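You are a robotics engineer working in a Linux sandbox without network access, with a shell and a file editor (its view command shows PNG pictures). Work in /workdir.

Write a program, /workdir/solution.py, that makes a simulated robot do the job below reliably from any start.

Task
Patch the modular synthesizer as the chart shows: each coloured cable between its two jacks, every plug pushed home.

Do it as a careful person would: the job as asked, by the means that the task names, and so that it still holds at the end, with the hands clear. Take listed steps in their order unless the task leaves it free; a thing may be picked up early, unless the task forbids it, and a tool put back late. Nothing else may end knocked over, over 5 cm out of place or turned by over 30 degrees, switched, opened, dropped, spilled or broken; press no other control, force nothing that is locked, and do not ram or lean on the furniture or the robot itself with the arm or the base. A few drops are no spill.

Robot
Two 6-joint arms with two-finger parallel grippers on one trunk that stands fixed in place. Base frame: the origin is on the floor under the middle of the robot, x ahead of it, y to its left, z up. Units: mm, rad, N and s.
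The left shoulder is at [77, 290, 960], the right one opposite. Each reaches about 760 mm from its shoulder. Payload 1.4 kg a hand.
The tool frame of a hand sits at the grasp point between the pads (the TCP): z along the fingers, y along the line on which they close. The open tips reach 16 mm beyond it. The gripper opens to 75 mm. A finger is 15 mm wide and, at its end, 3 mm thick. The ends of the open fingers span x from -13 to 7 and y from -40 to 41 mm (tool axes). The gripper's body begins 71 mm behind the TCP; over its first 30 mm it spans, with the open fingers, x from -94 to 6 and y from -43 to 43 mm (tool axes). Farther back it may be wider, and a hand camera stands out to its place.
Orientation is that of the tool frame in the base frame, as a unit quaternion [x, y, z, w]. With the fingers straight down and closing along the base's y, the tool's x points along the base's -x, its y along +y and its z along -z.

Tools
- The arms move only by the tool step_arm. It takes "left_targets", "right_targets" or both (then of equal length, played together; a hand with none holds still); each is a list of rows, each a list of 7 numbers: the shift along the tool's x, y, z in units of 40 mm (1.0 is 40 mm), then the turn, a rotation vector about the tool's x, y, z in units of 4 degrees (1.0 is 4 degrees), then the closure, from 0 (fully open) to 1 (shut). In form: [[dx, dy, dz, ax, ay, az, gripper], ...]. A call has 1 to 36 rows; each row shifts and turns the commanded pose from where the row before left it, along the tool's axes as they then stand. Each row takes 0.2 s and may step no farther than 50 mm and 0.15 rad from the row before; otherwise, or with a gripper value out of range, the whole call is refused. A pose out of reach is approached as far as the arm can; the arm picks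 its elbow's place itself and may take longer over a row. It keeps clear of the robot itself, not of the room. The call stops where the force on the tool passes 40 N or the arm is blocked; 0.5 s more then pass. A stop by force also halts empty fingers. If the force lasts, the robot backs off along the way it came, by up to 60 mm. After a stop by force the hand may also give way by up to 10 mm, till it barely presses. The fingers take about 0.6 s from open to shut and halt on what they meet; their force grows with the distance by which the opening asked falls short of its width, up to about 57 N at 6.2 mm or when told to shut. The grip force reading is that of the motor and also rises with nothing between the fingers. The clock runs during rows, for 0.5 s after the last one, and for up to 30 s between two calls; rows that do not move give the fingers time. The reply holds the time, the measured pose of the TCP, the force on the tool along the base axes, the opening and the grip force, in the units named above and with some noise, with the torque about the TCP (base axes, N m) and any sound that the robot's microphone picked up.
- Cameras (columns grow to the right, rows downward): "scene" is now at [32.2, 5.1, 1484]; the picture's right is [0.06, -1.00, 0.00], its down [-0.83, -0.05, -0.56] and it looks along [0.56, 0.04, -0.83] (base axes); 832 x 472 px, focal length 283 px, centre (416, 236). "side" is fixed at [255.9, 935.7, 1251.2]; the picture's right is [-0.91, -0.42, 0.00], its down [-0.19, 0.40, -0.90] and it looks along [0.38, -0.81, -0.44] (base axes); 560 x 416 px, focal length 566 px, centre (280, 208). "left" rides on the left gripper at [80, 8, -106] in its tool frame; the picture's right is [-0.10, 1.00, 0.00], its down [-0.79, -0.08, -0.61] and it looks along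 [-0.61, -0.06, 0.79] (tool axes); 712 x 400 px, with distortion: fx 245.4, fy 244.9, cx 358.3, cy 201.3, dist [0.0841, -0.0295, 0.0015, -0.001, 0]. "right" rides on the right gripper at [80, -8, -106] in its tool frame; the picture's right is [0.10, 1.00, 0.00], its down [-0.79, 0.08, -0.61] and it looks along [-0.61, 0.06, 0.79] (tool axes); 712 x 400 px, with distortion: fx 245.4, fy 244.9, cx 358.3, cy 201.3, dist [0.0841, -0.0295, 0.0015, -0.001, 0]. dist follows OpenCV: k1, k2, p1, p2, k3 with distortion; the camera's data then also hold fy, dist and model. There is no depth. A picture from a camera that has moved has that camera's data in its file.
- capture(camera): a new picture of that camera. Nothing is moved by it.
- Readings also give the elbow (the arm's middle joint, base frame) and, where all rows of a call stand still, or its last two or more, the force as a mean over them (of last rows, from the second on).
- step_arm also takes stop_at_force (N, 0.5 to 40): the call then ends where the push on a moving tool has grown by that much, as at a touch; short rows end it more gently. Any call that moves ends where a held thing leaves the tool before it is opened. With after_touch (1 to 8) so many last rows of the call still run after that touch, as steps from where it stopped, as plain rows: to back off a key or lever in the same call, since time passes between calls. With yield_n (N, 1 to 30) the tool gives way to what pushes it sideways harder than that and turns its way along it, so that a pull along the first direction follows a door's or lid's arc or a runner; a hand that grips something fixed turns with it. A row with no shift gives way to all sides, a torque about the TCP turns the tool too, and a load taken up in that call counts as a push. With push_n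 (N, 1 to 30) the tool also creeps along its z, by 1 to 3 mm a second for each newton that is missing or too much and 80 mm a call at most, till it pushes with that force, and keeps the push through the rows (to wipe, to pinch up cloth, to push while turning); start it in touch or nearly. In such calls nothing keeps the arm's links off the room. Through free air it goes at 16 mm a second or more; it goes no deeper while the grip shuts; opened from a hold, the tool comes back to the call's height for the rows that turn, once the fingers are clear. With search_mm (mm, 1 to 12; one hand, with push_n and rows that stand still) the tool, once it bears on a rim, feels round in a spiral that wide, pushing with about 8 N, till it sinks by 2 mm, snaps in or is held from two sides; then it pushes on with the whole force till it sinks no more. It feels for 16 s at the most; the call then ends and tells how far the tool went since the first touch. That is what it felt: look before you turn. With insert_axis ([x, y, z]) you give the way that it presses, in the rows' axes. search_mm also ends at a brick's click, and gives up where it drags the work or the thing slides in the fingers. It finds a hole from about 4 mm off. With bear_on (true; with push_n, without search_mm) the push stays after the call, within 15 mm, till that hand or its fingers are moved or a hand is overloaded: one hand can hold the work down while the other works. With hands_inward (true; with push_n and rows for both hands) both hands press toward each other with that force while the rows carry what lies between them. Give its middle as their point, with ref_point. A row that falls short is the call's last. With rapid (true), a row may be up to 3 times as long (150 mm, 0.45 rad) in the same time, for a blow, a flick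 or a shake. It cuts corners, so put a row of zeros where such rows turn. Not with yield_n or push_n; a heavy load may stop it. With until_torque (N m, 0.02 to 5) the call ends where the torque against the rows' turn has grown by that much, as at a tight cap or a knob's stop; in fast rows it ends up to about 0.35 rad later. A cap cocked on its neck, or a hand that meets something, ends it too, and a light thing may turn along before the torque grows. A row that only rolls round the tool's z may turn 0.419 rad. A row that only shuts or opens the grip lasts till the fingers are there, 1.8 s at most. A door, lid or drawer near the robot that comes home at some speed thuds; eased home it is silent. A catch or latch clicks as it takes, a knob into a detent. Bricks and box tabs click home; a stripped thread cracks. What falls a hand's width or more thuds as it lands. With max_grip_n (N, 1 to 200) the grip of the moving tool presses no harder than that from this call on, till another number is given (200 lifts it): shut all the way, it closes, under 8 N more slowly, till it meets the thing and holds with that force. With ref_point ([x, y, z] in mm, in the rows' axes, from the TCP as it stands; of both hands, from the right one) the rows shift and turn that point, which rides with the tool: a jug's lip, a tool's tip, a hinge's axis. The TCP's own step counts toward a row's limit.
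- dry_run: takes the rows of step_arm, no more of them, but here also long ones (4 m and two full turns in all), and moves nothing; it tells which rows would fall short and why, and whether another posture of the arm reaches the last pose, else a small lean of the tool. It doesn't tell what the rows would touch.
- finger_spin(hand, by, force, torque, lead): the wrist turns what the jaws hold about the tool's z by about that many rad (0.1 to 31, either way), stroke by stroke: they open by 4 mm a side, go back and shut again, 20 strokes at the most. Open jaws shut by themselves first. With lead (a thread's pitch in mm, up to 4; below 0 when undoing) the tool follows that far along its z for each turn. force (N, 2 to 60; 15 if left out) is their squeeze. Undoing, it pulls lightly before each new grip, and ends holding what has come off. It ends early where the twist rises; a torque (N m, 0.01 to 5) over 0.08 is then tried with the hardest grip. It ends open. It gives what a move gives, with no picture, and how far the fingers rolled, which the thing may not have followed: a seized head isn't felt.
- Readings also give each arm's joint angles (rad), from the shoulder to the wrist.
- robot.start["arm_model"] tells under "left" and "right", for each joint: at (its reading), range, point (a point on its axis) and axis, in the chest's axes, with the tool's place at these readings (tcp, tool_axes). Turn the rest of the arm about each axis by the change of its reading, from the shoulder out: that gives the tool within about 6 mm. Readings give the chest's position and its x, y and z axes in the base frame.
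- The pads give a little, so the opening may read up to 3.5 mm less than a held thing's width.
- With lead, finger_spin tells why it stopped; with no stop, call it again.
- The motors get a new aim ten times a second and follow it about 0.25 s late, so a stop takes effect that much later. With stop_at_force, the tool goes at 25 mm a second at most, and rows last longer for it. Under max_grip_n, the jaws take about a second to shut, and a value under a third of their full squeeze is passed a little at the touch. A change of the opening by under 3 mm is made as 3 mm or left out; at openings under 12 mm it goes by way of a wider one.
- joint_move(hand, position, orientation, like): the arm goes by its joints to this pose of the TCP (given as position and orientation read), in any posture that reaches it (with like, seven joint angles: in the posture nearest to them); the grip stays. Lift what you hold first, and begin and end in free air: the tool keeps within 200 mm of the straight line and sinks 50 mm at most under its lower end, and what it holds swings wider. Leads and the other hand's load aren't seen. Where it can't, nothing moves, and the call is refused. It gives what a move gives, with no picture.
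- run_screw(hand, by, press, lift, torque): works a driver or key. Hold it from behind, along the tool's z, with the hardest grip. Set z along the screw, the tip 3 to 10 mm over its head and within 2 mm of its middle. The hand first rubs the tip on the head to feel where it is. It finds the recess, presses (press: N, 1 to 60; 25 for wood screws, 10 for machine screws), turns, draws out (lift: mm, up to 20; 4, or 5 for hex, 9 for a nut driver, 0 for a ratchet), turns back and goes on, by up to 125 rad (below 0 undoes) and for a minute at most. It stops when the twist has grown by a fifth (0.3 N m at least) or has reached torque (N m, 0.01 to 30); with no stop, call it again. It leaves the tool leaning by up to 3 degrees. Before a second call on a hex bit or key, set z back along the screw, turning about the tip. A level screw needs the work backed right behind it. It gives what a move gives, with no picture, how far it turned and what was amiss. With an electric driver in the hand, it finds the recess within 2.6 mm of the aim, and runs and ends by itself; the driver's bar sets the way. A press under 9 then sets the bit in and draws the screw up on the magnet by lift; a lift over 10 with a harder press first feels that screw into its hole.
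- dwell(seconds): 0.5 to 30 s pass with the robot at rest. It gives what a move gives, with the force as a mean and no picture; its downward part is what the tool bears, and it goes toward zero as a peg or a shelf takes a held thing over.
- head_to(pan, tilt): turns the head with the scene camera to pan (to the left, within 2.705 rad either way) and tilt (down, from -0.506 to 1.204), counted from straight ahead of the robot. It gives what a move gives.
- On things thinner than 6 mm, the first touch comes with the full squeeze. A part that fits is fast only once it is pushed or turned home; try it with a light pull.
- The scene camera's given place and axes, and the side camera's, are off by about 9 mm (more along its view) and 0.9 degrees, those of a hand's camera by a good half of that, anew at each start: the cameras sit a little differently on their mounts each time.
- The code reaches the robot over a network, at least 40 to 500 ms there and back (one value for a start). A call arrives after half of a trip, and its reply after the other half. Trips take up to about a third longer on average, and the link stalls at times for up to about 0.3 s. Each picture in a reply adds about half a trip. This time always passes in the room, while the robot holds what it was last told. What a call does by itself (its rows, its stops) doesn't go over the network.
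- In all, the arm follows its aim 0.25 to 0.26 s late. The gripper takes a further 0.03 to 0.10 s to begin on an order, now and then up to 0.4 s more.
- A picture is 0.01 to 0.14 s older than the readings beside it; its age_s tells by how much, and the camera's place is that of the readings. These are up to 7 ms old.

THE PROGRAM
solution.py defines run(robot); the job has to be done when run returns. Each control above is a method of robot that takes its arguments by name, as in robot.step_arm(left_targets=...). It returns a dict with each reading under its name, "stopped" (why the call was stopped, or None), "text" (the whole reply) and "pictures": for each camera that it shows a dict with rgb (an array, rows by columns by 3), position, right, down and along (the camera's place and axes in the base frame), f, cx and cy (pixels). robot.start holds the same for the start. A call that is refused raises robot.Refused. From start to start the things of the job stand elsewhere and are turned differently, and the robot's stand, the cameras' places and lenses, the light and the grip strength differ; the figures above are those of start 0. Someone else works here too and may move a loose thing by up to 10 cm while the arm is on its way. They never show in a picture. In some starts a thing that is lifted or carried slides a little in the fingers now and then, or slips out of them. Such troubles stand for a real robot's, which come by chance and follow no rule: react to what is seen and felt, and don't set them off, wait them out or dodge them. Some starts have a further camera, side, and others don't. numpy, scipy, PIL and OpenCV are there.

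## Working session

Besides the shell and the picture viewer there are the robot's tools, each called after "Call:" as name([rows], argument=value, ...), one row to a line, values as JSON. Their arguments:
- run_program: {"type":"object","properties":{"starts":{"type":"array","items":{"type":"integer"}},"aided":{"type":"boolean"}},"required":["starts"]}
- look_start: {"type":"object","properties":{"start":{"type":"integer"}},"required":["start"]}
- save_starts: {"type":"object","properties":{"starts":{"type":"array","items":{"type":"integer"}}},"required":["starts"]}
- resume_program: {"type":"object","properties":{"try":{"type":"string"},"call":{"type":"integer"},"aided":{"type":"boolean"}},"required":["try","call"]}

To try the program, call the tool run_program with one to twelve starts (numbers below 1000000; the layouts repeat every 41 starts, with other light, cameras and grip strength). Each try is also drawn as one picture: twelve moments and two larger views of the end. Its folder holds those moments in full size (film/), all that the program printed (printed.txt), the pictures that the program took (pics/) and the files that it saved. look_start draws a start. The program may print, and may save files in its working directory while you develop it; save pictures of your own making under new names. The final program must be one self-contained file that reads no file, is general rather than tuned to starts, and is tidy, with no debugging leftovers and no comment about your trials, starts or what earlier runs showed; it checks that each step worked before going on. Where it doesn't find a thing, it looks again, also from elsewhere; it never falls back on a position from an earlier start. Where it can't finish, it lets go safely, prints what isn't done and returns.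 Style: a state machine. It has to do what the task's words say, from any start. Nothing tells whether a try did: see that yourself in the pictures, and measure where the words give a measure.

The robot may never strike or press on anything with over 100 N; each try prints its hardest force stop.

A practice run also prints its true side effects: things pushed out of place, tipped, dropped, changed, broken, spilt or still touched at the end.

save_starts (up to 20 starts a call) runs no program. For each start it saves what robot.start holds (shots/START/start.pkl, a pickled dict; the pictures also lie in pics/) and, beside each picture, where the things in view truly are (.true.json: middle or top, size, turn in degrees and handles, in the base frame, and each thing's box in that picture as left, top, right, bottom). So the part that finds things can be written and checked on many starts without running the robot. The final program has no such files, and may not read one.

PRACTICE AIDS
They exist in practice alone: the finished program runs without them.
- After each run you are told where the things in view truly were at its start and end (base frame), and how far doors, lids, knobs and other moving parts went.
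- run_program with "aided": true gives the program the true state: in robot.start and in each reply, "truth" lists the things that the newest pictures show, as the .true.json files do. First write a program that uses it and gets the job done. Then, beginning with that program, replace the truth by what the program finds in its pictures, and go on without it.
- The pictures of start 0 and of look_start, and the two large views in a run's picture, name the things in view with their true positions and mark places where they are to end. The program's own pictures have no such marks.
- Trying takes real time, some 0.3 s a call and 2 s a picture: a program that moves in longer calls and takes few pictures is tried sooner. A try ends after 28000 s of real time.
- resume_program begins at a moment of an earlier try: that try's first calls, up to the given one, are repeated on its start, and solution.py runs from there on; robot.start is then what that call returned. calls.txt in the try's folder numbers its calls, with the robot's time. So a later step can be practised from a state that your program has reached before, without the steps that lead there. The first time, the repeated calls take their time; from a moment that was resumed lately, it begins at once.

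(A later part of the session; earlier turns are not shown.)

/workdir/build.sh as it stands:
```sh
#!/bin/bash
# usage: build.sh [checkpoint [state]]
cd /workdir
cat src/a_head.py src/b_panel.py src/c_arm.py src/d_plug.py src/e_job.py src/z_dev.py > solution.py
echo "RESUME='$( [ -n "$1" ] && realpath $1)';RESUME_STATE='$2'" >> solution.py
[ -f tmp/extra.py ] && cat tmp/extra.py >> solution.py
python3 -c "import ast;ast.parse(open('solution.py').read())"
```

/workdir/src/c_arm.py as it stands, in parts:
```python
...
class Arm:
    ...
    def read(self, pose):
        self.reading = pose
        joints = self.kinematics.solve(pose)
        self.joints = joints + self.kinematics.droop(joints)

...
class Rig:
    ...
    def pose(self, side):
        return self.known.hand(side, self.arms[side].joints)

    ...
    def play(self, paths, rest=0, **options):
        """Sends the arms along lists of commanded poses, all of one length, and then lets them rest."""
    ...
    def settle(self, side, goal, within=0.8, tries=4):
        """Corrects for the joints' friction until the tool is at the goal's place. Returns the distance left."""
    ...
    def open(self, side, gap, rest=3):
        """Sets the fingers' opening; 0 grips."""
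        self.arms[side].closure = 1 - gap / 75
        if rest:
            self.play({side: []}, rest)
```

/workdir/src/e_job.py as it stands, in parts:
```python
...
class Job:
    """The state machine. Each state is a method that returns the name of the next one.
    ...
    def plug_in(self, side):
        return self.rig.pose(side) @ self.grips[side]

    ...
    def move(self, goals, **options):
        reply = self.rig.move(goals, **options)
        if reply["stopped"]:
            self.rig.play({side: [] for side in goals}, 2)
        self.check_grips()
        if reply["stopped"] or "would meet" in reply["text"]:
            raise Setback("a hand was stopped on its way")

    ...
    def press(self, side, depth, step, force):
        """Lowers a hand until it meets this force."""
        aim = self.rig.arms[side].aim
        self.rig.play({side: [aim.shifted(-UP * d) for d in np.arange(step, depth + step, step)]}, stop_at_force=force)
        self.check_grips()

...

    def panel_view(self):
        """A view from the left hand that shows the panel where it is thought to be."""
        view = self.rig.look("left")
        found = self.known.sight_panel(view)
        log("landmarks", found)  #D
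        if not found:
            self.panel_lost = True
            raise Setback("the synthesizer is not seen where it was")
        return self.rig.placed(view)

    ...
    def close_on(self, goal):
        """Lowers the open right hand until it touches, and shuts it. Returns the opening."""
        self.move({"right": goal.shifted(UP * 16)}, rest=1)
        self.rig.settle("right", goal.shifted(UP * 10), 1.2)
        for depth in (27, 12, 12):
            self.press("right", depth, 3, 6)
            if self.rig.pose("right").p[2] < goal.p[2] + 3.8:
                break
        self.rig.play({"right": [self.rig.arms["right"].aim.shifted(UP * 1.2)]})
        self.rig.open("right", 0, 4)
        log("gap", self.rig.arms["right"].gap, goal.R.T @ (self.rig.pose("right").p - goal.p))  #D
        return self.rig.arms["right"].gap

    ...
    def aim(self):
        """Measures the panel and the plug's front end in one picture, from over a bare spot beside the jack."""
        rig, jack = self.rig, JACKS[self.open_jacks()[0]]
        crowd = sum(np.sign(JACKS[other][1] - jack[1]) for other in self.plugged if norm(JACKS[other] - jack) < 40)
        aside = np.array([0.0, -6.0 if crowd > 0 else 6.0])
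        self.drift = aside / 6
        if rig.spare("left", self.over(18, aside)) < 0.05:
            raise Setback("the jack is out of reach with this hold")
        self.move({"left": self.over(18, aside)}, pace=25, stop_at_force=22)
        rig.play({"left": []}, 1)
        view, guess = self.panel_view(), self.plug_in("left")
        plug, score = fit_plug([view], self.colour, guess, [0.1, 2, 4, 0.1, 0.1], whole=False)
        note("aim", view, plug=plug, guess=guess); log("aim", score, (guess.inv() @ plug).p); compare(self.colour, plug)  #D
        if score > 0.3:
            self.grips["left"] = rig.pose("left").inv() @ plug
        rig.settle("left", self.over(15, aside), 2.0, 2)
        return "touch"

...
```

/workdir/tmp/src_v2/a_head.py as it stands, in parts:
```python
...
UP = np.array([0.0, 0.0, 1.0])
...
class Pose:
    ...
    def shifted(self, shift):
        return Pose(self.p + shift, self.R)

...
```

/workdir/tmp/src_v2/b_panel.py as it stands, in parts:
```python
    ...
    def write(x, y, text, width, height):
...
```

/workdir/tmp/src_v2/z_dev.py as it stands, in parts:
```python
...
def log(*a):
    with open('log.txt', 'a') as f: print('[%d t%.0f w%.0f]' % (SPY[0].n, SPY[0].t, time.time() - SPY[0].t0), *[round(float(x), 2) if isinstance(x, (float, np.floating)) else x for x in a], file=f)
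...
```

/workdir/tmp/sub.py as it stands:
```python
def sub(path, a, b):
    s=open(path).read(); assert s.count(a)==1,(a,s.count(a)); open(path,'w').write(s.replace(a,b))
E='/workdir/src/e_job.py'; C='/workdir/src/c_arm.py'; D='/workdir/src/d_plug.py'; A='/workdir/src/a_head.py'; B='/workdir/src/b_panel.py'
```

```bash
cd /workdir && cat src/a_head.py src/b_panel.py
```

```text
import copy
from itertools import combinations, product

import cv2
import numpy as np
from scipy.optimize import least_squares
from scipy.spatial.transform import Rotation

# ---------------------------------------------------------------- geometry

UP = np.array([0.0, 0.0, 1.0])


def turn(vector):
    """The rotation matrix of a rotation vector (rad)."""
    return cv2.Rodrigues(np.asarray(vector, float))[0]


def turn_vector(matrix):
    return Rotation.from_matrix(matrix).as_rotvec()


def about_x(degrees):
    return turn([np.radians(degrees), 0, 0])


def about_y(degrees):
    return turn([0, np.radians(degrees), 0])


def about_z(degrees):
    return turn([0, 0, np.radians(degrees)])


def unit(vector):
    vector = np.asarray(vector, float)
    return vector / np.maximum(np.linalg.norm(vector, axis=-1, keepdims=True), 1e-9)


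def norm(vector):
    return float(np.linalg.norm(vector))


def heading(vector):
    return float(np.degrees(np.arctan2(vector[1], vector[0])))


def wrap(degrees):
    return (degrees + 180.0) % 360.0 - 180.0


class Pose:
    """A frame: its origin p and its axes, the columns of R."""

    def __init__(self, p=(0, 0, 0), R=None):
        self.p = np.array(p, float)
        self.R = np.eye(3) if R is None else np.array(R, float)

    def __matmul__(self, other):
        return Pose(self.R @ other.p + self.p, self.R @ other.R)

    def __call__(self, points):
        return np.asarray(points, float) @ self.R.T + self.p

    def inv(self):
        return Pose(-self.R.T @ self.p, self.R.T)

    def shifted(self, shift):
        return Pose(self.p + shift, self.R)

    def nudged(self, twist):
        """Shifted by twist[:3] and turned about its own origin by twist[3:]."""
        return Pose(self.p + twist[:3], turn(twist[3:]) @ self.R)

    def minus(self, other):
        """The twist that nudges other onto this pose."""
        return np.r_[self.p - other.p, turn_vector(self.R @ other.R.T)]


def hand_axes(yaw, forward, sideways=0.0):
    """Tool axes with the fingers down, then leaned forward and sideways and turned by yaw (degrees)."""
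    return about_z(yaw) @ about_x(sideways) @ about_y(-forward) @ np.diag([-1.0, 1.0, -1.0])


# Hue and its tolerance (degrees), and the saturations between which a pixel comes to count as that colour.
COLOURS = {"green": (131, 36, 0.15, 0.35), "yellow": (48, 16, 0.48, 0.62), "red": (2, 12, 0.30, 0.55),
           "purple": (271, 30, 0.18, 0.35), "blue": (222, 22, 0.27, 0.45)}


class View:
    """A picture and the camera that took it."""

    def __init__(self, picture, cast=1.0):
        self.rgb = np.ascontiguousarray(np.round(picture["rgb"] / cast), np.uint8)
        self.height, self.width = self.rgb.shape[:2]
        self.focal = np.array([picture["f"], picture.get("fy", picture["f"])], float)
        self.centre = np.array([picture["cx"], picture["cy"]], float)
        self.dist = np.array(picture.get("dist", np.zeros(5)), float)
        u, _, vt = np.linalg.svd(np.column_stack([picture[k] for k in ("right", "down", "along")]))
        self.pose = Pose(picture["position"], u @ vt)
        self.tints = {}

    def tint(self, colour):
        """How much each pixel has this colour, from 0 to 1."""
        if colour not in self.tints:
            middle, tolerance, pale, full = COLOURS[colour]
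            rgb = cv2.GaussianBlur(self.rgb.astype(np.float32), (0, 0), 0.6)
            hue = cv2.cvtColor(rgb, cv2.COLOR_RGB2HSV)[..., 0]
            saturation = np.ptp(rgb, axis=2) / (rgb.max(axis=2) + 10)
            self.tints[colour] = np.float32(np.clip((saturation - pale) / (full - pale), 0, 1)
                                            * np.clip(2.5 - 2 * np.abs(wrap(hue - middle)) / tolerance, 0, 1))
        return self.tints[colour]

    def chroma(self, colour):
        """How far each pixel is from grey toward this colour. Blur does not shift this image's edges."""
        toward = unit(np.cos(np.radians(COLOURS[colour][0] - np.array([0, 120, 240]))))
        return cv2.GaussianBlur(np.float32(self.rgb @ toward), (0, 0), 0.6)

    def at(self, pose):
        """The same picture with the camera taken to be at this pose."""
        other = copy.copy(self)
        other.pose = pose
        return other

    def _distort(self, x, y):
        k1, k2, p1, p2, k3 = self.dist
        r2 = np.minimum(x * x + y * y, 3.2)
        radial = 1 + r2 * (k1 + r2 * (k2 + r2 * k3))
        return (x * radial + 2 * p1 * x * y + p2 * (r2 + 2 * x * x),
                y * radial + p1 * (r2 + 2 * y * y) + 2 * p2 * x * y)

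    def project(self, points):
        local = (np.asarray(points, float) - self.pose.p) @ self.pose.R
        depth = np.maximum(local[..., 2], 1.0)
        pixels = np.stack(self._distort(local[..., 0] / depth, local[..., 1] / depth), -1)
        return np.where(local[..., 2:] > 1.0, pixels * self.focal + self.centre, -1e4)

    def rays(self, pixels):
        seen = (np.asarray(pixels, float) - self.centre) / self.focal
        x, y = seen[..., 0], seen[..., 1]
        for _ in range(6):
            dx, dy = self._distort(x, y)
            x, y = x + (seen[..., 0] - dx), y + (seen[..., 1] - dy)
        return unit(np.stack([x, y, np.ones_like(x)], -1)) @ self.pose.R.T

    def on_level(self, pixels, z):
        """Where the rays through these pixels meet the level plane at height z."""
        rays = self.rays(pixels)
        reach = (z - self.pose.p[2]) / np.minimum(rays[..., 2], -1e-3)
        return self.pose.p + rays * reach[..., None]

    def shows(self, pixels, margin=0):
        u, v = pixels[..., 0], pixels[..., 1]
        return (u >= margin) & (v >= margin) & (u < self.width - margin) & (v < self.height - margin)

    def sample(self, points, image=None):
        """The picture (or an image of its size) at a two-dimensional grid of points."""
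        pixels = self.project(points).astype(np.float32)
        return cv2.remap(self.rgb if image is None else image, pixels[..., 0], pixels[..., 1], cv2.INTER_LINEAR)

    def cast(self, grey_points):
        """The colour cast: how much stronger each channel is than the weakest at a grid of points that are grey."""
        rgb = np.median(self.sample(grey_points)[self.shows(self.project(grey_points))], axis=0) + 1.0
        return rgb / rgb.min()


# ---------------------------------------------------------------- the synthesizer's panel
# Panel frame: origin in the middle of the panel's face, x toward its knobs, y to the left, z up.

PANEL_Z = 788.0
MODULES = {"STEPS": ("PITCH", "GATE", "CLOCK"), "OSCILLATOR": ("PITCH", "RAMP", "PULSE"),
           "FILTER": ("INPUT", "OUTPUT", "CUTOFF"), "ENVELOPE": ("GATE", "OUTPUT", "INVERT"),
           "VOLUME": ("INPUT", "OUTPUT", "LEVEL")}
MODULE_Y = 132.0 - 66.0 * np.arange(5)
JACKS = {f"{module} {label}": np.array([x, middle + dy, 0.0])
         for (module, labels), middle in zip(MODULES.items(), MODULE_Y)
         for label, (x, dy) in zip(labels, ((-50.0, 16.5), (-50.0, -16.5), (-8.0, 0.0)))}
KNOBS = np.array([[36.0, y, 0.0] for y in MODULE_Y])
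LANDMARKS = np.array(list(JACKS.values()) + [[x, y, 0.0] for x in (-70.0, 70.0) for y in MODULE_Y[1:] + 33])
GREY_SPOTS = np.array([[[x, y + dy, 0.0] for x in (-30, 8, 18) for dy in (-22, 22)] for y in MODULE_Y[::2]])
DRAWING_SCALE = 4.0
DRAWING_HALF = np.array([100.0, 200.0])


def draw_panel():
    """The panel as seen from above, its knob side at the top."""
    image = np.full((*(2 * DRAWING_SCALE * DRAWING_HALF).astype(int), 3), 120, np.uint8)

    def fixed(x, y):
        return tuple(int(round(16 * ((half - v) * DRAWING_SCALE - 0.5))) for half, v in zip(DRAWING_HALF[::-1], (y, x)))

    def box(x0, y0, x1, y1, colour):
        cv2.rectangle(image, fixed(x0, y0), fixed(x1, y1), colour, -1, cv2.LINE_AA, 4)

    def disc(x, y, radius, grey):
        cv2.circle(image, fixed(x, y), int(16 * DRAWING_SCALE * radius), (grey,) * 3, -1, cv2.LINE_AA, 4)

    def write(x, y, text, width, height):
        canvas = np.zeros((60, 60 * len(text)), np.uint8)
        cv2.putText(canvas, text, (5, 50), cv2.FONT_HERSHEY_SIMPLEX, 1.6, 255, 5)
        left, top, w, h = cv2.boundingRect(canvas)
        size = (int(width * DRAWING_SCALE), int(height * DRAWING_SCALE))
        ink = cv2.resize(canvas[top:top + h, left:left + w], size, interpolation=cv2.INTER_AREA)[..., None] / 255.0
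        u, v = (int(round(c / 16 - s / 2 + 0.5)) for c, s in zip(fixed(x, y), size))
        area = image[v:v + size[1], u:u + size[0]]
        area[:] = area * (1 - ink) + 60 * ink

    box(-100, 165, -75, -165, (50, 50, 50))
    for side in (1, -1):
        box(-78, 165 * side, 78, 179 * side, (170, 60, 30))
    for index, (module, y) in enumerate(zip(MODULES, MODULE_Y)):
        box(-75, y + 33, 75, y - 33, (226, 216, 186) if index % 2 else (215, 215, 218))
        write(62.5, y, module, min(5.9 * len(module) + 4, 54), 6.5)
        disc(36, y, 10, 35)
        for dx in (-71.2, 71.2):
            disc(dx, y + 27, 2, 150)
            disc(dx, y - 27, 2, 150)
    for y in MODULE_Y[1:] + 33:
        box(-75, y + 0.15, 75, y - 0.15, (90, 90, 90))
    for name, (x, y, _) in JACKS.items():
        label = name.split()[1]
        write(x - 12.6, y, label, min(5.5 * len(label) - 1.3 * label.count("I") ** 0.5 * 2, 27.7), 5.2)
        for radius, grey in ((6.2, 115), (3.0, 170), (2.0, 25)):
            disc(x, y, radius, grey)
    return image


PANEL_DRAWING = draw_panel()
PANEL_GREY = cv2.cvtColor(PANEL_DRAWING, cv2.COLOR_RGB2GRAY).astype(np.float32)


def level_grid(centre, half, step, z):
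    """Points on a level plane, laid out as a picture from above with x at its top and y at its left."""
    xs = centre[0] + np.arange(half[0] - step / 2, -half[0], -step)
    ys = centre[1] + np.arange(half[1] - step / 2, -half[1], -step)
    x, y = np.meshgrid(xs, ys, indexing="ij")
    return np.stack([x, y, np.full_like(x, z)], -1)


def best_match(view, image, drawing, frames, half, step):
    """Slides a drawing over the planes of these frames, within `half` of their origins.
    Returns the frame in whose middle it best matches the view's image, and that match (0 to 1)."""
    grid, best = level_grid((0, 0), half, step, 0.0), (None, -1.0)
    for frame in frames:
        (u, v), score = peak(cv2.matchTemplate(view.sample(frame(grid), image), drawing, cv2.TM_CCOEFF_NORMED))
        if score > best[1]:
            middle = grid[0, 0] - step * np.array([v + (drawing.shape[0] - 1) / 2, u + (drawing.shape[1] - 1) / 2, 0])
            best = (Pose(frame(middle), frame.R), score)
    return best


def find_drawing(view, image, drawing, frames, half, step):
    """As best_match, but then also tries the best frame slightly turned, nearer and farther."""
    frame, _ = best_match(view, image, drawing, frames, half, step)
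    sight = frame.p - view.pose.p
    frames = [frame.nudged(np.r_[far * sight, np.radians(yaw) * UP])
              for far in np.linspace(-0.05, 0.05, 11) for yaw in range(-3, 4)]
    return best_match(view, image, drawing, frames, step * (np.array(drawing.shape[:2]) / 2 + 4), step)


def search_panel(view, guess, turns):
    """Where the panel lies near a guess, turned from it by about one of `turns`; None if it is not seen."""
    def features(rgb):
        light = np.log(rgb.astype(np.float32) + 12)
        return np.dstack([light.mean(2), 1.5 * (light[..., 0] - light[..., 1]), light[..., 1] - light[..., 2]])

    drawing = cv2.resize(PANEL_DRAWING, None, fx=0.1, fy=0.1, interpolation=cv2.INTER_AREA)[9:-9, 8:-8]
    panel, score = find_drawing(view, features(view.rgb), features(cv2.GaussianBlur(drawing, (0, 0), 0.7)),
                                [guess @ Pose(R=about_z(yaw)) for yaw in turns], (300, 460), 2.5)
    log("panel", score, panel.p, heading(panel.R[:, 0]))  #D
    return Pose(view.on_level(view.project(panel.p), PANEL_Z), panel.R) if score > 0.55 else None


def peak(scores):
    """The place of the highest score, to a fraction of a cell, and that score."""
    _, top, _, (u, v) = cv2.minMaxLoc(scores)
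    place = np.array([u, v], float)
    for axis, (line, i) in enumerate(((scores[v], u), (scores[:, u], v))):
        if 0 < i < len(line) - 1:
            place[axis] += 0.5 * (line[i + 1] - line[i - 1]) / max(2 * top - line[i - 1] - line[i + 1], 1e-6)
    return place, top


def landmark_scores(view, grey, radius):
    """For each landmark in view (the view is in the panel frame): its expected pixel and its match at each shift."""
    pad = 2 * radius + 40
    padded = cv2.copyMakeBorder(grey, pad, pad, pad, pad, cv2.BORDER_REPLICATE)
    found = []
    for mark in LANDMARKS:
        pixel = view.project(mark)
        corners = view.project(mark + np.array([[9, 12, 0], [9, -12, 0], [-9, 12, 0], [-9, -12, 0]]))
        if not view.shows(pixel, 6 - radius // 2) or corners.min() < -1e3:
            continue
        half = np.clip(np.abs(corners - pixel).max(0), 4, 24).astype(int)
        middle = np.round(pixel).astype(int)
        u, v = np.meshgrid(*(m + (np.arange(3 * (2 * h + 1)) - 3 * h - 1) / 3 for m, h in zip(middle, half)))
        spots = ((DRAWING_HALF - view.on_level(np.stack([u, v], -1), 0.0)[..., :2]) * DRAWING_SCALE - 0.5)
        spots = spots.astype(np.float32)
        patch = cv2.remap(PANEL_GREY, spots[..., 1], spots[..., 0], cv2.INTER_LINEAR, borderMode=cv2.BORDER_REPLICATE)
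        patch = cv2.GaussianBlur(patch, (0, 0), 2.2)[1::3, 1::3]
        low, high = middle - half - radius + pad, middle + half + radius + pad + 1
        window = padded[low[1]:high[1], low[0]:high[0]]
        found.append((mark, pixel, cv2.matchTemplate(window, patch, cv2.TM_CCOEFF_NORMED)))
    return found


def fit_camera(view, expected, root, marks, pixels):
    """The camera pose that puts the marks at these pixels; `root` is a root of its covariance about `expected`."""
    def misfit(z):
        miss = (view.at(expected.nudged(root @ z)).project(marks) - pixels) / 0.3
        length = np.linalg.norm(miss, axis=1, keepdims=True) + 1e-9
        return np.r_[(miss * np.sqrt(4 * np.log1p(length ** 2 / 4)) / length).ravel(), z]

    start = np.linalg.solve(root, view.pose.minus(expected))
    return expected.nudged(root @ least_squares(misfit, start, max_nfev=15).x)


def likely_cameras(view, grey, root):
    """The few camera poses, drawn from the expected spread, at which the landmarks match best."""
    def shifts(marks):
        return np.stack([view.at(view.pose.nudged(0.1 * column)).project(marks) - view.project(marks)
                         for column in root.T], -1) / 0.1

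    inside = LANDMARKS[view.shows(view.project(LANDMARKS))]
    if len(inside) < 4:
        return []
    radius = int(np.clip(3 * np.median(np.linalg.norm(shifts(inside), axis=2).max(1)), 6, 70))
    found = landmark_scores(view, grey, radius)
    slopes = shifts(np.array([mark for mark, _, _ in found]))
    random = np.random.default_rng(0)
    draws = 1.3 * random.normal(size=(12000, 6))
    for share in (0.1, 0.05, 0.025):
        slop = np.ones((2 * int(share * radius + 1) + 1,) * 2, np.uint8)
        total = -0.01 * np.sum(draws ** 2, axis=1)
        for slope, (_, _, scores) in zip(slopes, found):
            u, v = np.clip(np.round(slope @ draws.T).astype(int) + radius, 0, 2 * radius)
            total += cv2.dilate(np.maximum(scores - 0.3, 0) ** 2, slop)[v, u]
        best = draws[np.argsort(-total)[:300]]
        draws = np.repeat(best, 30, axis=0) + 2 * share * random.normal(size=(9000, 6))
    chosen = []
    for draw in best:
        if len(chosen) < 3 and all(np.abs(slopes @ (draw - other)).max() > 8 for other in chosen):
            chosen.append(draw)
    return [view.pose.nudged(root @ draw) for draw in chosen]


def track_panel(view, covariance):
    """Finds the landmarks in a view given in the panel frame. Returns those that fit and their pixels."""
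    grey = cv2.cvtColor(view.rgb, cv2.COLOR_RGB2GRAY).astype(np.float32)
    root = np.linalg.cholesky(covariance + np.diag([1, 1, 1, 2e-5, 2e-5, 2e-5]))
    best = (0.0, [], [])
    for pose in likely_cameras(view, grey, root):
        for reach in (6, 3):
            found = [(mark, pixel, *peak(scores)) for mark, pixel, scores in landmark_scores(view.at(pose), grey, reach)]
            found = [(mark, pixel + place - reach, score) for mark, pixel, place, score in found if score > 0.55]
            if len(found) < 4:
                break
            marks, pixels, scores = map(np.array, zip(*found))
            pose = fit_camera(view.at(pose), view.pose, root, marks, pixels)
        else:
            good = np.linalg.norm(view.at(pose).project(marks) - pixels, axis=1) < 1.0
            best = max(best, (np.sum(scores[good] - 0.45), marks[good], pixels[good]), key=lambda entry: entry[0])
    return best[1:]


# ---------------------------------------------------------------- the chart
# Chart frame: as the panel's, for the enlarged drawing of the panel on the leaning sheet.

CHART_SCALE, CHART_LEAN, CHART_Z = 1.176, 60.0, 899.0


def read_chart(view, panel):
    """The pose of the chart behind the panel and the two jacks of each colour on it; None if that is not clear."""
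    def leaning(place, yaw):
        return Pose(place, about_z(yaw) @ about_y(-CHART_LEAN))

    def spots(places, radius):
        return np.linalg.norm(sheet[:, :, None] - CHART_SCALE * places, axis=3).min(axis=2) - radius

    sheet, jacks = level_grid((0, 0), (90, 201), 3.0, 0.0), np.array(list(JACKS.values()))
    drawing = np.float32(np.clip(np.minimum(spots(KNOBS, 16), spots(jacks, 8)) / 5 + 0.5, 0, 1))
    whiteness = np.float32(view.rgb.min(axis=2))
    frames = [leaning([panel.p[0] + behind, panel.p[1], CHART_Z], yaw)
              for behind in range(180, 400, 30) for yaw in range(-30, 31, 5)]
    chart, score = find_drawing(view, whiteness, drawing, frames, (210, 450), 3.0)
    discs = chart(CHART_SCALE * jacks[:, None] + level_grid((0, 0), (4, 4), 2.0, 0.0).reshape(-1, 3))
    log("chart", score)  #D
    if score < 0.5 or not view.shows(view.project(discs)).all():
        return None
    rgb = view.sample(discs).mean(axis=1) / view.cast(chart(CHART_SCALE * GREY_SPOTS))
    hue, saturation, _ = cv2.cvtColor(np.float32(rgb[None]), cv2.COLOR_RGB2HSV)[0].T
    patch = {}
    for colour, (middle, *_) in COLOURS.items():
        strength = dict(zip(JACKS, saturation * (np.abs(wrap(hue - middle)) < 22)))
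        first, second, third = sorted(JACKS, key=strength.get, reverse=True)[:3]
        if strength[second] < max(0.2, 1.3 * strength[third]):
            return None
        patch[colour] = sorted((first, second), key=lambda jack: JACKS[jack][1])
    return Pose(view.on_level(view.project(chart.p), CHART_Z), chart.R), patch
```

```bash
cd /workdir && cat > tmp/extra.py <<'EOF'
def close_on(self, goal):
    def h(tag): log(tag, self.rig.pose("right").p - goal.p, self.rig.arms['right'].force, self.rig.arms['right'].aim.p-self.rig.arms['right'].reading.p, self.rig.arms['right'].gap)
    for lift in (1.2, 0.0, 0.6, 1.2, 0.0, 0.6):
        self.move({"right": goal.shifted(UP * 16)}, rest=1)
        self.rig.settle("right", goal.shifted(UP * 10), 1.2); log('-- lift', lift)
        for depth in (27, 12, 12):
            self.press("right", depth, 3, 6); h('pressed')
            if self.rig.pose("right").p[2] < goal.p[2] + 3.8: break
        if lift: self.rig.play({"right": [self.rig.arms["right"].aim.shifted(UP * lift)]}); h('lifted')
        self.rig.open("right", 0, 4); h('closed'); self.rig.open("right", 18, 3)
    raise SystemExit
Job.close_on = close_on
_run = run
def run(robot):
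    try: _run(robot)
    except SystemExit: pass
EOF
ls runs/038_start280905/ck_0[56]*pick*; ./build.sh runs/038_start280905/ck_05*_pick.pk
```

```text
runs/038_start280905/ck_058_pick.pk
```

Call:
resume_program(try="038_start280905", call=58)

```text
start 280905: the program ran to its end; ended at 179 s after 48 calls; force stops 0; side effects: modular green a is still touched; modular green cable is still touched; picture: runs/039_start280905/film.png
truly, at the start (base frame, mm): yellow synth cable middle [596.0, -34.0, 751.0]; yellow mini plug middle [487.0, -7.0, 754.0], turned -94.0 degrees; yellow mini plug middle [484.0, -43.0, 754.0], turned -94.0 degrees; red synth cable middle [591.0, -103.0, 751.0]; red mini plug middle [482.0, -77.0, 754.0], turned -94.0 degrees; red mini plug middle [479.0, -113.0, 754.0], turned -94.0 degrees; blue synth cable middle [580.0, -243.0, 751.0]; blue mini plug middle [471.0, -217.0, 754.0], turned -94.0 degrees; blue mini plug middle [468.0, -252.0, 754.0], turned -94.0 degrees; green synth cable middle [602.0, 36.0, 751.0]; green mini plug middle [492.0, 63.0, 754.0], turned -94.0 degrees; green mini plug middle [490.0, 27.0, 754.0], turned -94.0 degrees; purple synth cable middle [585.0, -173.0, 751.0]; purple mini plug middle [476.0, -147.0, 754.0], turned -94.0 degrees; purple mini plug middle [473.0, -183.0, 754.0], turned -94.0 degrees; modular gain knob middle [541.0, 161.0, 796.0], turned to 218.0 degrees (shut 0.0, open 270.0)
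truly, at the end (base frame, mm): yellow synth cable middle [596.0, -34.0, 751.0]; yellow mini plug middle [487.0, -7.0, 754.0], turned -94.0 degrees; yellow mini plug middle [484.0, -43.0, 754.0], turned -94.0 degrees; red synth cable middle [591.0, -103.0, 751.0]; red mini plug middle [482.0, -77.0, 754.0], turned -95.0 degrees; red mini plug middle [479.0, -113.0, 754.0], turned -95.0 degrees; blue synth cable middle [580.0, -243.0, 751.0]; blue mini plug middle [471.0, -217.0, 754.0], turned -94.0 degrees; blue mini plug middle [468.0, -253.0, 754.0], turned -95.0 degrees; green synth cable middle [618.0, 124.0, 800.0]; green mini plug middle [555.0, 131.0, 854.0], turned -16.0 degrees; green mini plug middle [514.0, 40.0, 754.0], turned -60.0 degrees; purple synth cable middle [585.0, -173.0, 751.0]; purple mini plug middle [476.0, -147.0, 754.0], turned -94.0 degrees; purple mini plug middle [473.0, -183.0, 754.0], turned -94.0 degrees; modular gain knob middle [541.0, 161.0, 796.0], turned to 218.0 degrees (shut 0.0, open 270.0)
truly, parts that move: modular gain knob turns from 0 (shut) to 270 (open) degrees: 218 at the start, 218 to 218 on the way, 218 at the end; modular tempo knob turns from 0 (shut) to 270 (open) degrees: 70 at the start, 70 to 70 on the way, 70 at the end; modular decay knob turns from 0 (shut) to 270 (open) degrees: 181 at the start, 181 to 181 on the way, 181 at the end; modular tune knob turns from 0 (shut) to 270 (open) degrees: 107 at the start, 107 to 107 on the way, 107 at the end; modular cutoff knob turns from 0 (shut) to 270 (open) degrees: 144 at the start, 144 to 144 on the way, 144 at the end
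```

```bash
cd /workdir && cut -c1-200 runs/039_start280905/log.txt | sed -E 's/ w[0-9]+\]/]/; s/ +/ /g'
```

```text
[58 t0] ===== pick green
[60 t120] lying [505.32 34.34 754.01] -149.84 0.97 True
[60 t120] lying [551.05 67.11 754. ] -152.82 0.53 True
[60 t120] lying [643.96 120.05 753.99] 31.66 0.42 False
[65 t126] -- lift 1.2
[66 t128] pressed [0.96 0.82 3.13] [-2.7 -1.7 0.2] [-0.09 -0.16 0.09] 18.0
[67 t129] lifted [0.96 0.82 3.23] [-2.7 -1.6 -0.3] [-0.09 -0.16 1.19] 18.0
[68 t130] closed [ 0.35 -0.05 4.96] [-0.7 1.1 3.2] [ 0.51 0.74 -0.51] 2.0
[71 t134] -- lift 0.0
[72 t136] pressed [-0.44 -0.78 2.65] [-3.2 -2.4 -0.1] [0.3 0.29 0.02] 18.0
[73 t138] closed [-0.34 -0.78 2.95] [1.3 0.5 2. ] [ 0.2 0.29 -0.28] 2.0
[79 t144] -- lift 0.6
[80 t146] pressed [-1.04 -1. 2.27] [1.7 2.4 4.9] [ 0.75 1.26 -0.02] 18.0
[81 t146] lifted [-0.34 -0.49 2.75] [-2.1 -2.9 0.2] [0.05 0.76 0.08] 18.0
[82 t148] closed [-0.14 -0.78 2.65] [1.6 1.1 0.8] [-0.15 1.06 0.18] 2.0
[88 t154] -- lift 1.2
[89 t156] pressed [1.26 1.02 2.52] [-1.8 -2.1 -0.5] [-0.13 0.04 -0.06] 18.0
[90 t157] lifted [1.95 1.24 3.41] [-0.3 -0.2 1. ] [-0.83 -0.16 0.24] 18.0
[91 t159] closed [0.86 1.53 4.02] [0.9 1. 2.7] [ 0.27 -0.46 -0.36] 2.0
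[94 t162] -- lift 0.0
[95 t164] pressed [-1.04 -1.2 2.19] [-1.7 -0.6 3.5] [ 0.48 0.55 -0.02] 18.0
[96 t166] closed [-0.34 -1.79 2.19] [-3.1 -2.7 0.5] [-0.22 1.15 -0.02] 2.0
[102 t172] -- lift 0.6
[103 t174] pressed [-1.23 -0.72 2.09] [-1.2 -1.2 -1.3] [0.64 1.33 0.11] 18.0
[104 t175] lifted [-0.44 0. 2.86] [-0.1 -0.2 0.7] [-0.16 0.63 -0.09] 18.0
[105 t177] closed [-0.24 -0.19 2.87] [-1.2 0.6 1.1] [-0.36 0.83 -0.09] 2.0
```

```bash
cd /workdir && python3 - <<'EOF'
exec(open('tmp/sub.py').read())
sub(E,'''        self.rig.play({"right": [self.rig.arms["right"].aim.shifted(UP * 1.2)]})
''','')
sub(E,'''        """Lowers the open right hand until it touches, and shuts it. Returns the opening."""''','''        """Lowers the open right hand until it touches, again if friction stops it short, and shuts it. Returns the opening."""''')
sub(E,'''    def panel_view(self):
        """A view from the left hand that shows the panel where it is thought to be."""''','''    def panel_view(self, strict=True):
        """A view from the left hand; if `strict`, it has to show the panel where it is thought to be."""''')
sub(E,'''        if not found:
            self.panel_lost''','''        if strict and not found:
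            self.panel_lost''')
sub(E,'''        view, guess = self.panel_view(), self.plug_in("left")
''','''        # From this close, plugs and cables may hide the landmarks; a second attempt relies on the view from higher up.
        view, guess = self.panel_view(strict=not self.setbacks_in_a_row), self.plug_in("left")
''')
EOF
python3 - <<'EOF'
s=open('/workdir/tmp/chaos.py').read()
s=s.replace("MAXF=3","MAXF=2")
open('/workdir/tmp/chaos.py','w').write(s)
EOF
cp tmp/chaos.py tmp/extra.py; ./build.sh
```

```text
(no output)
```

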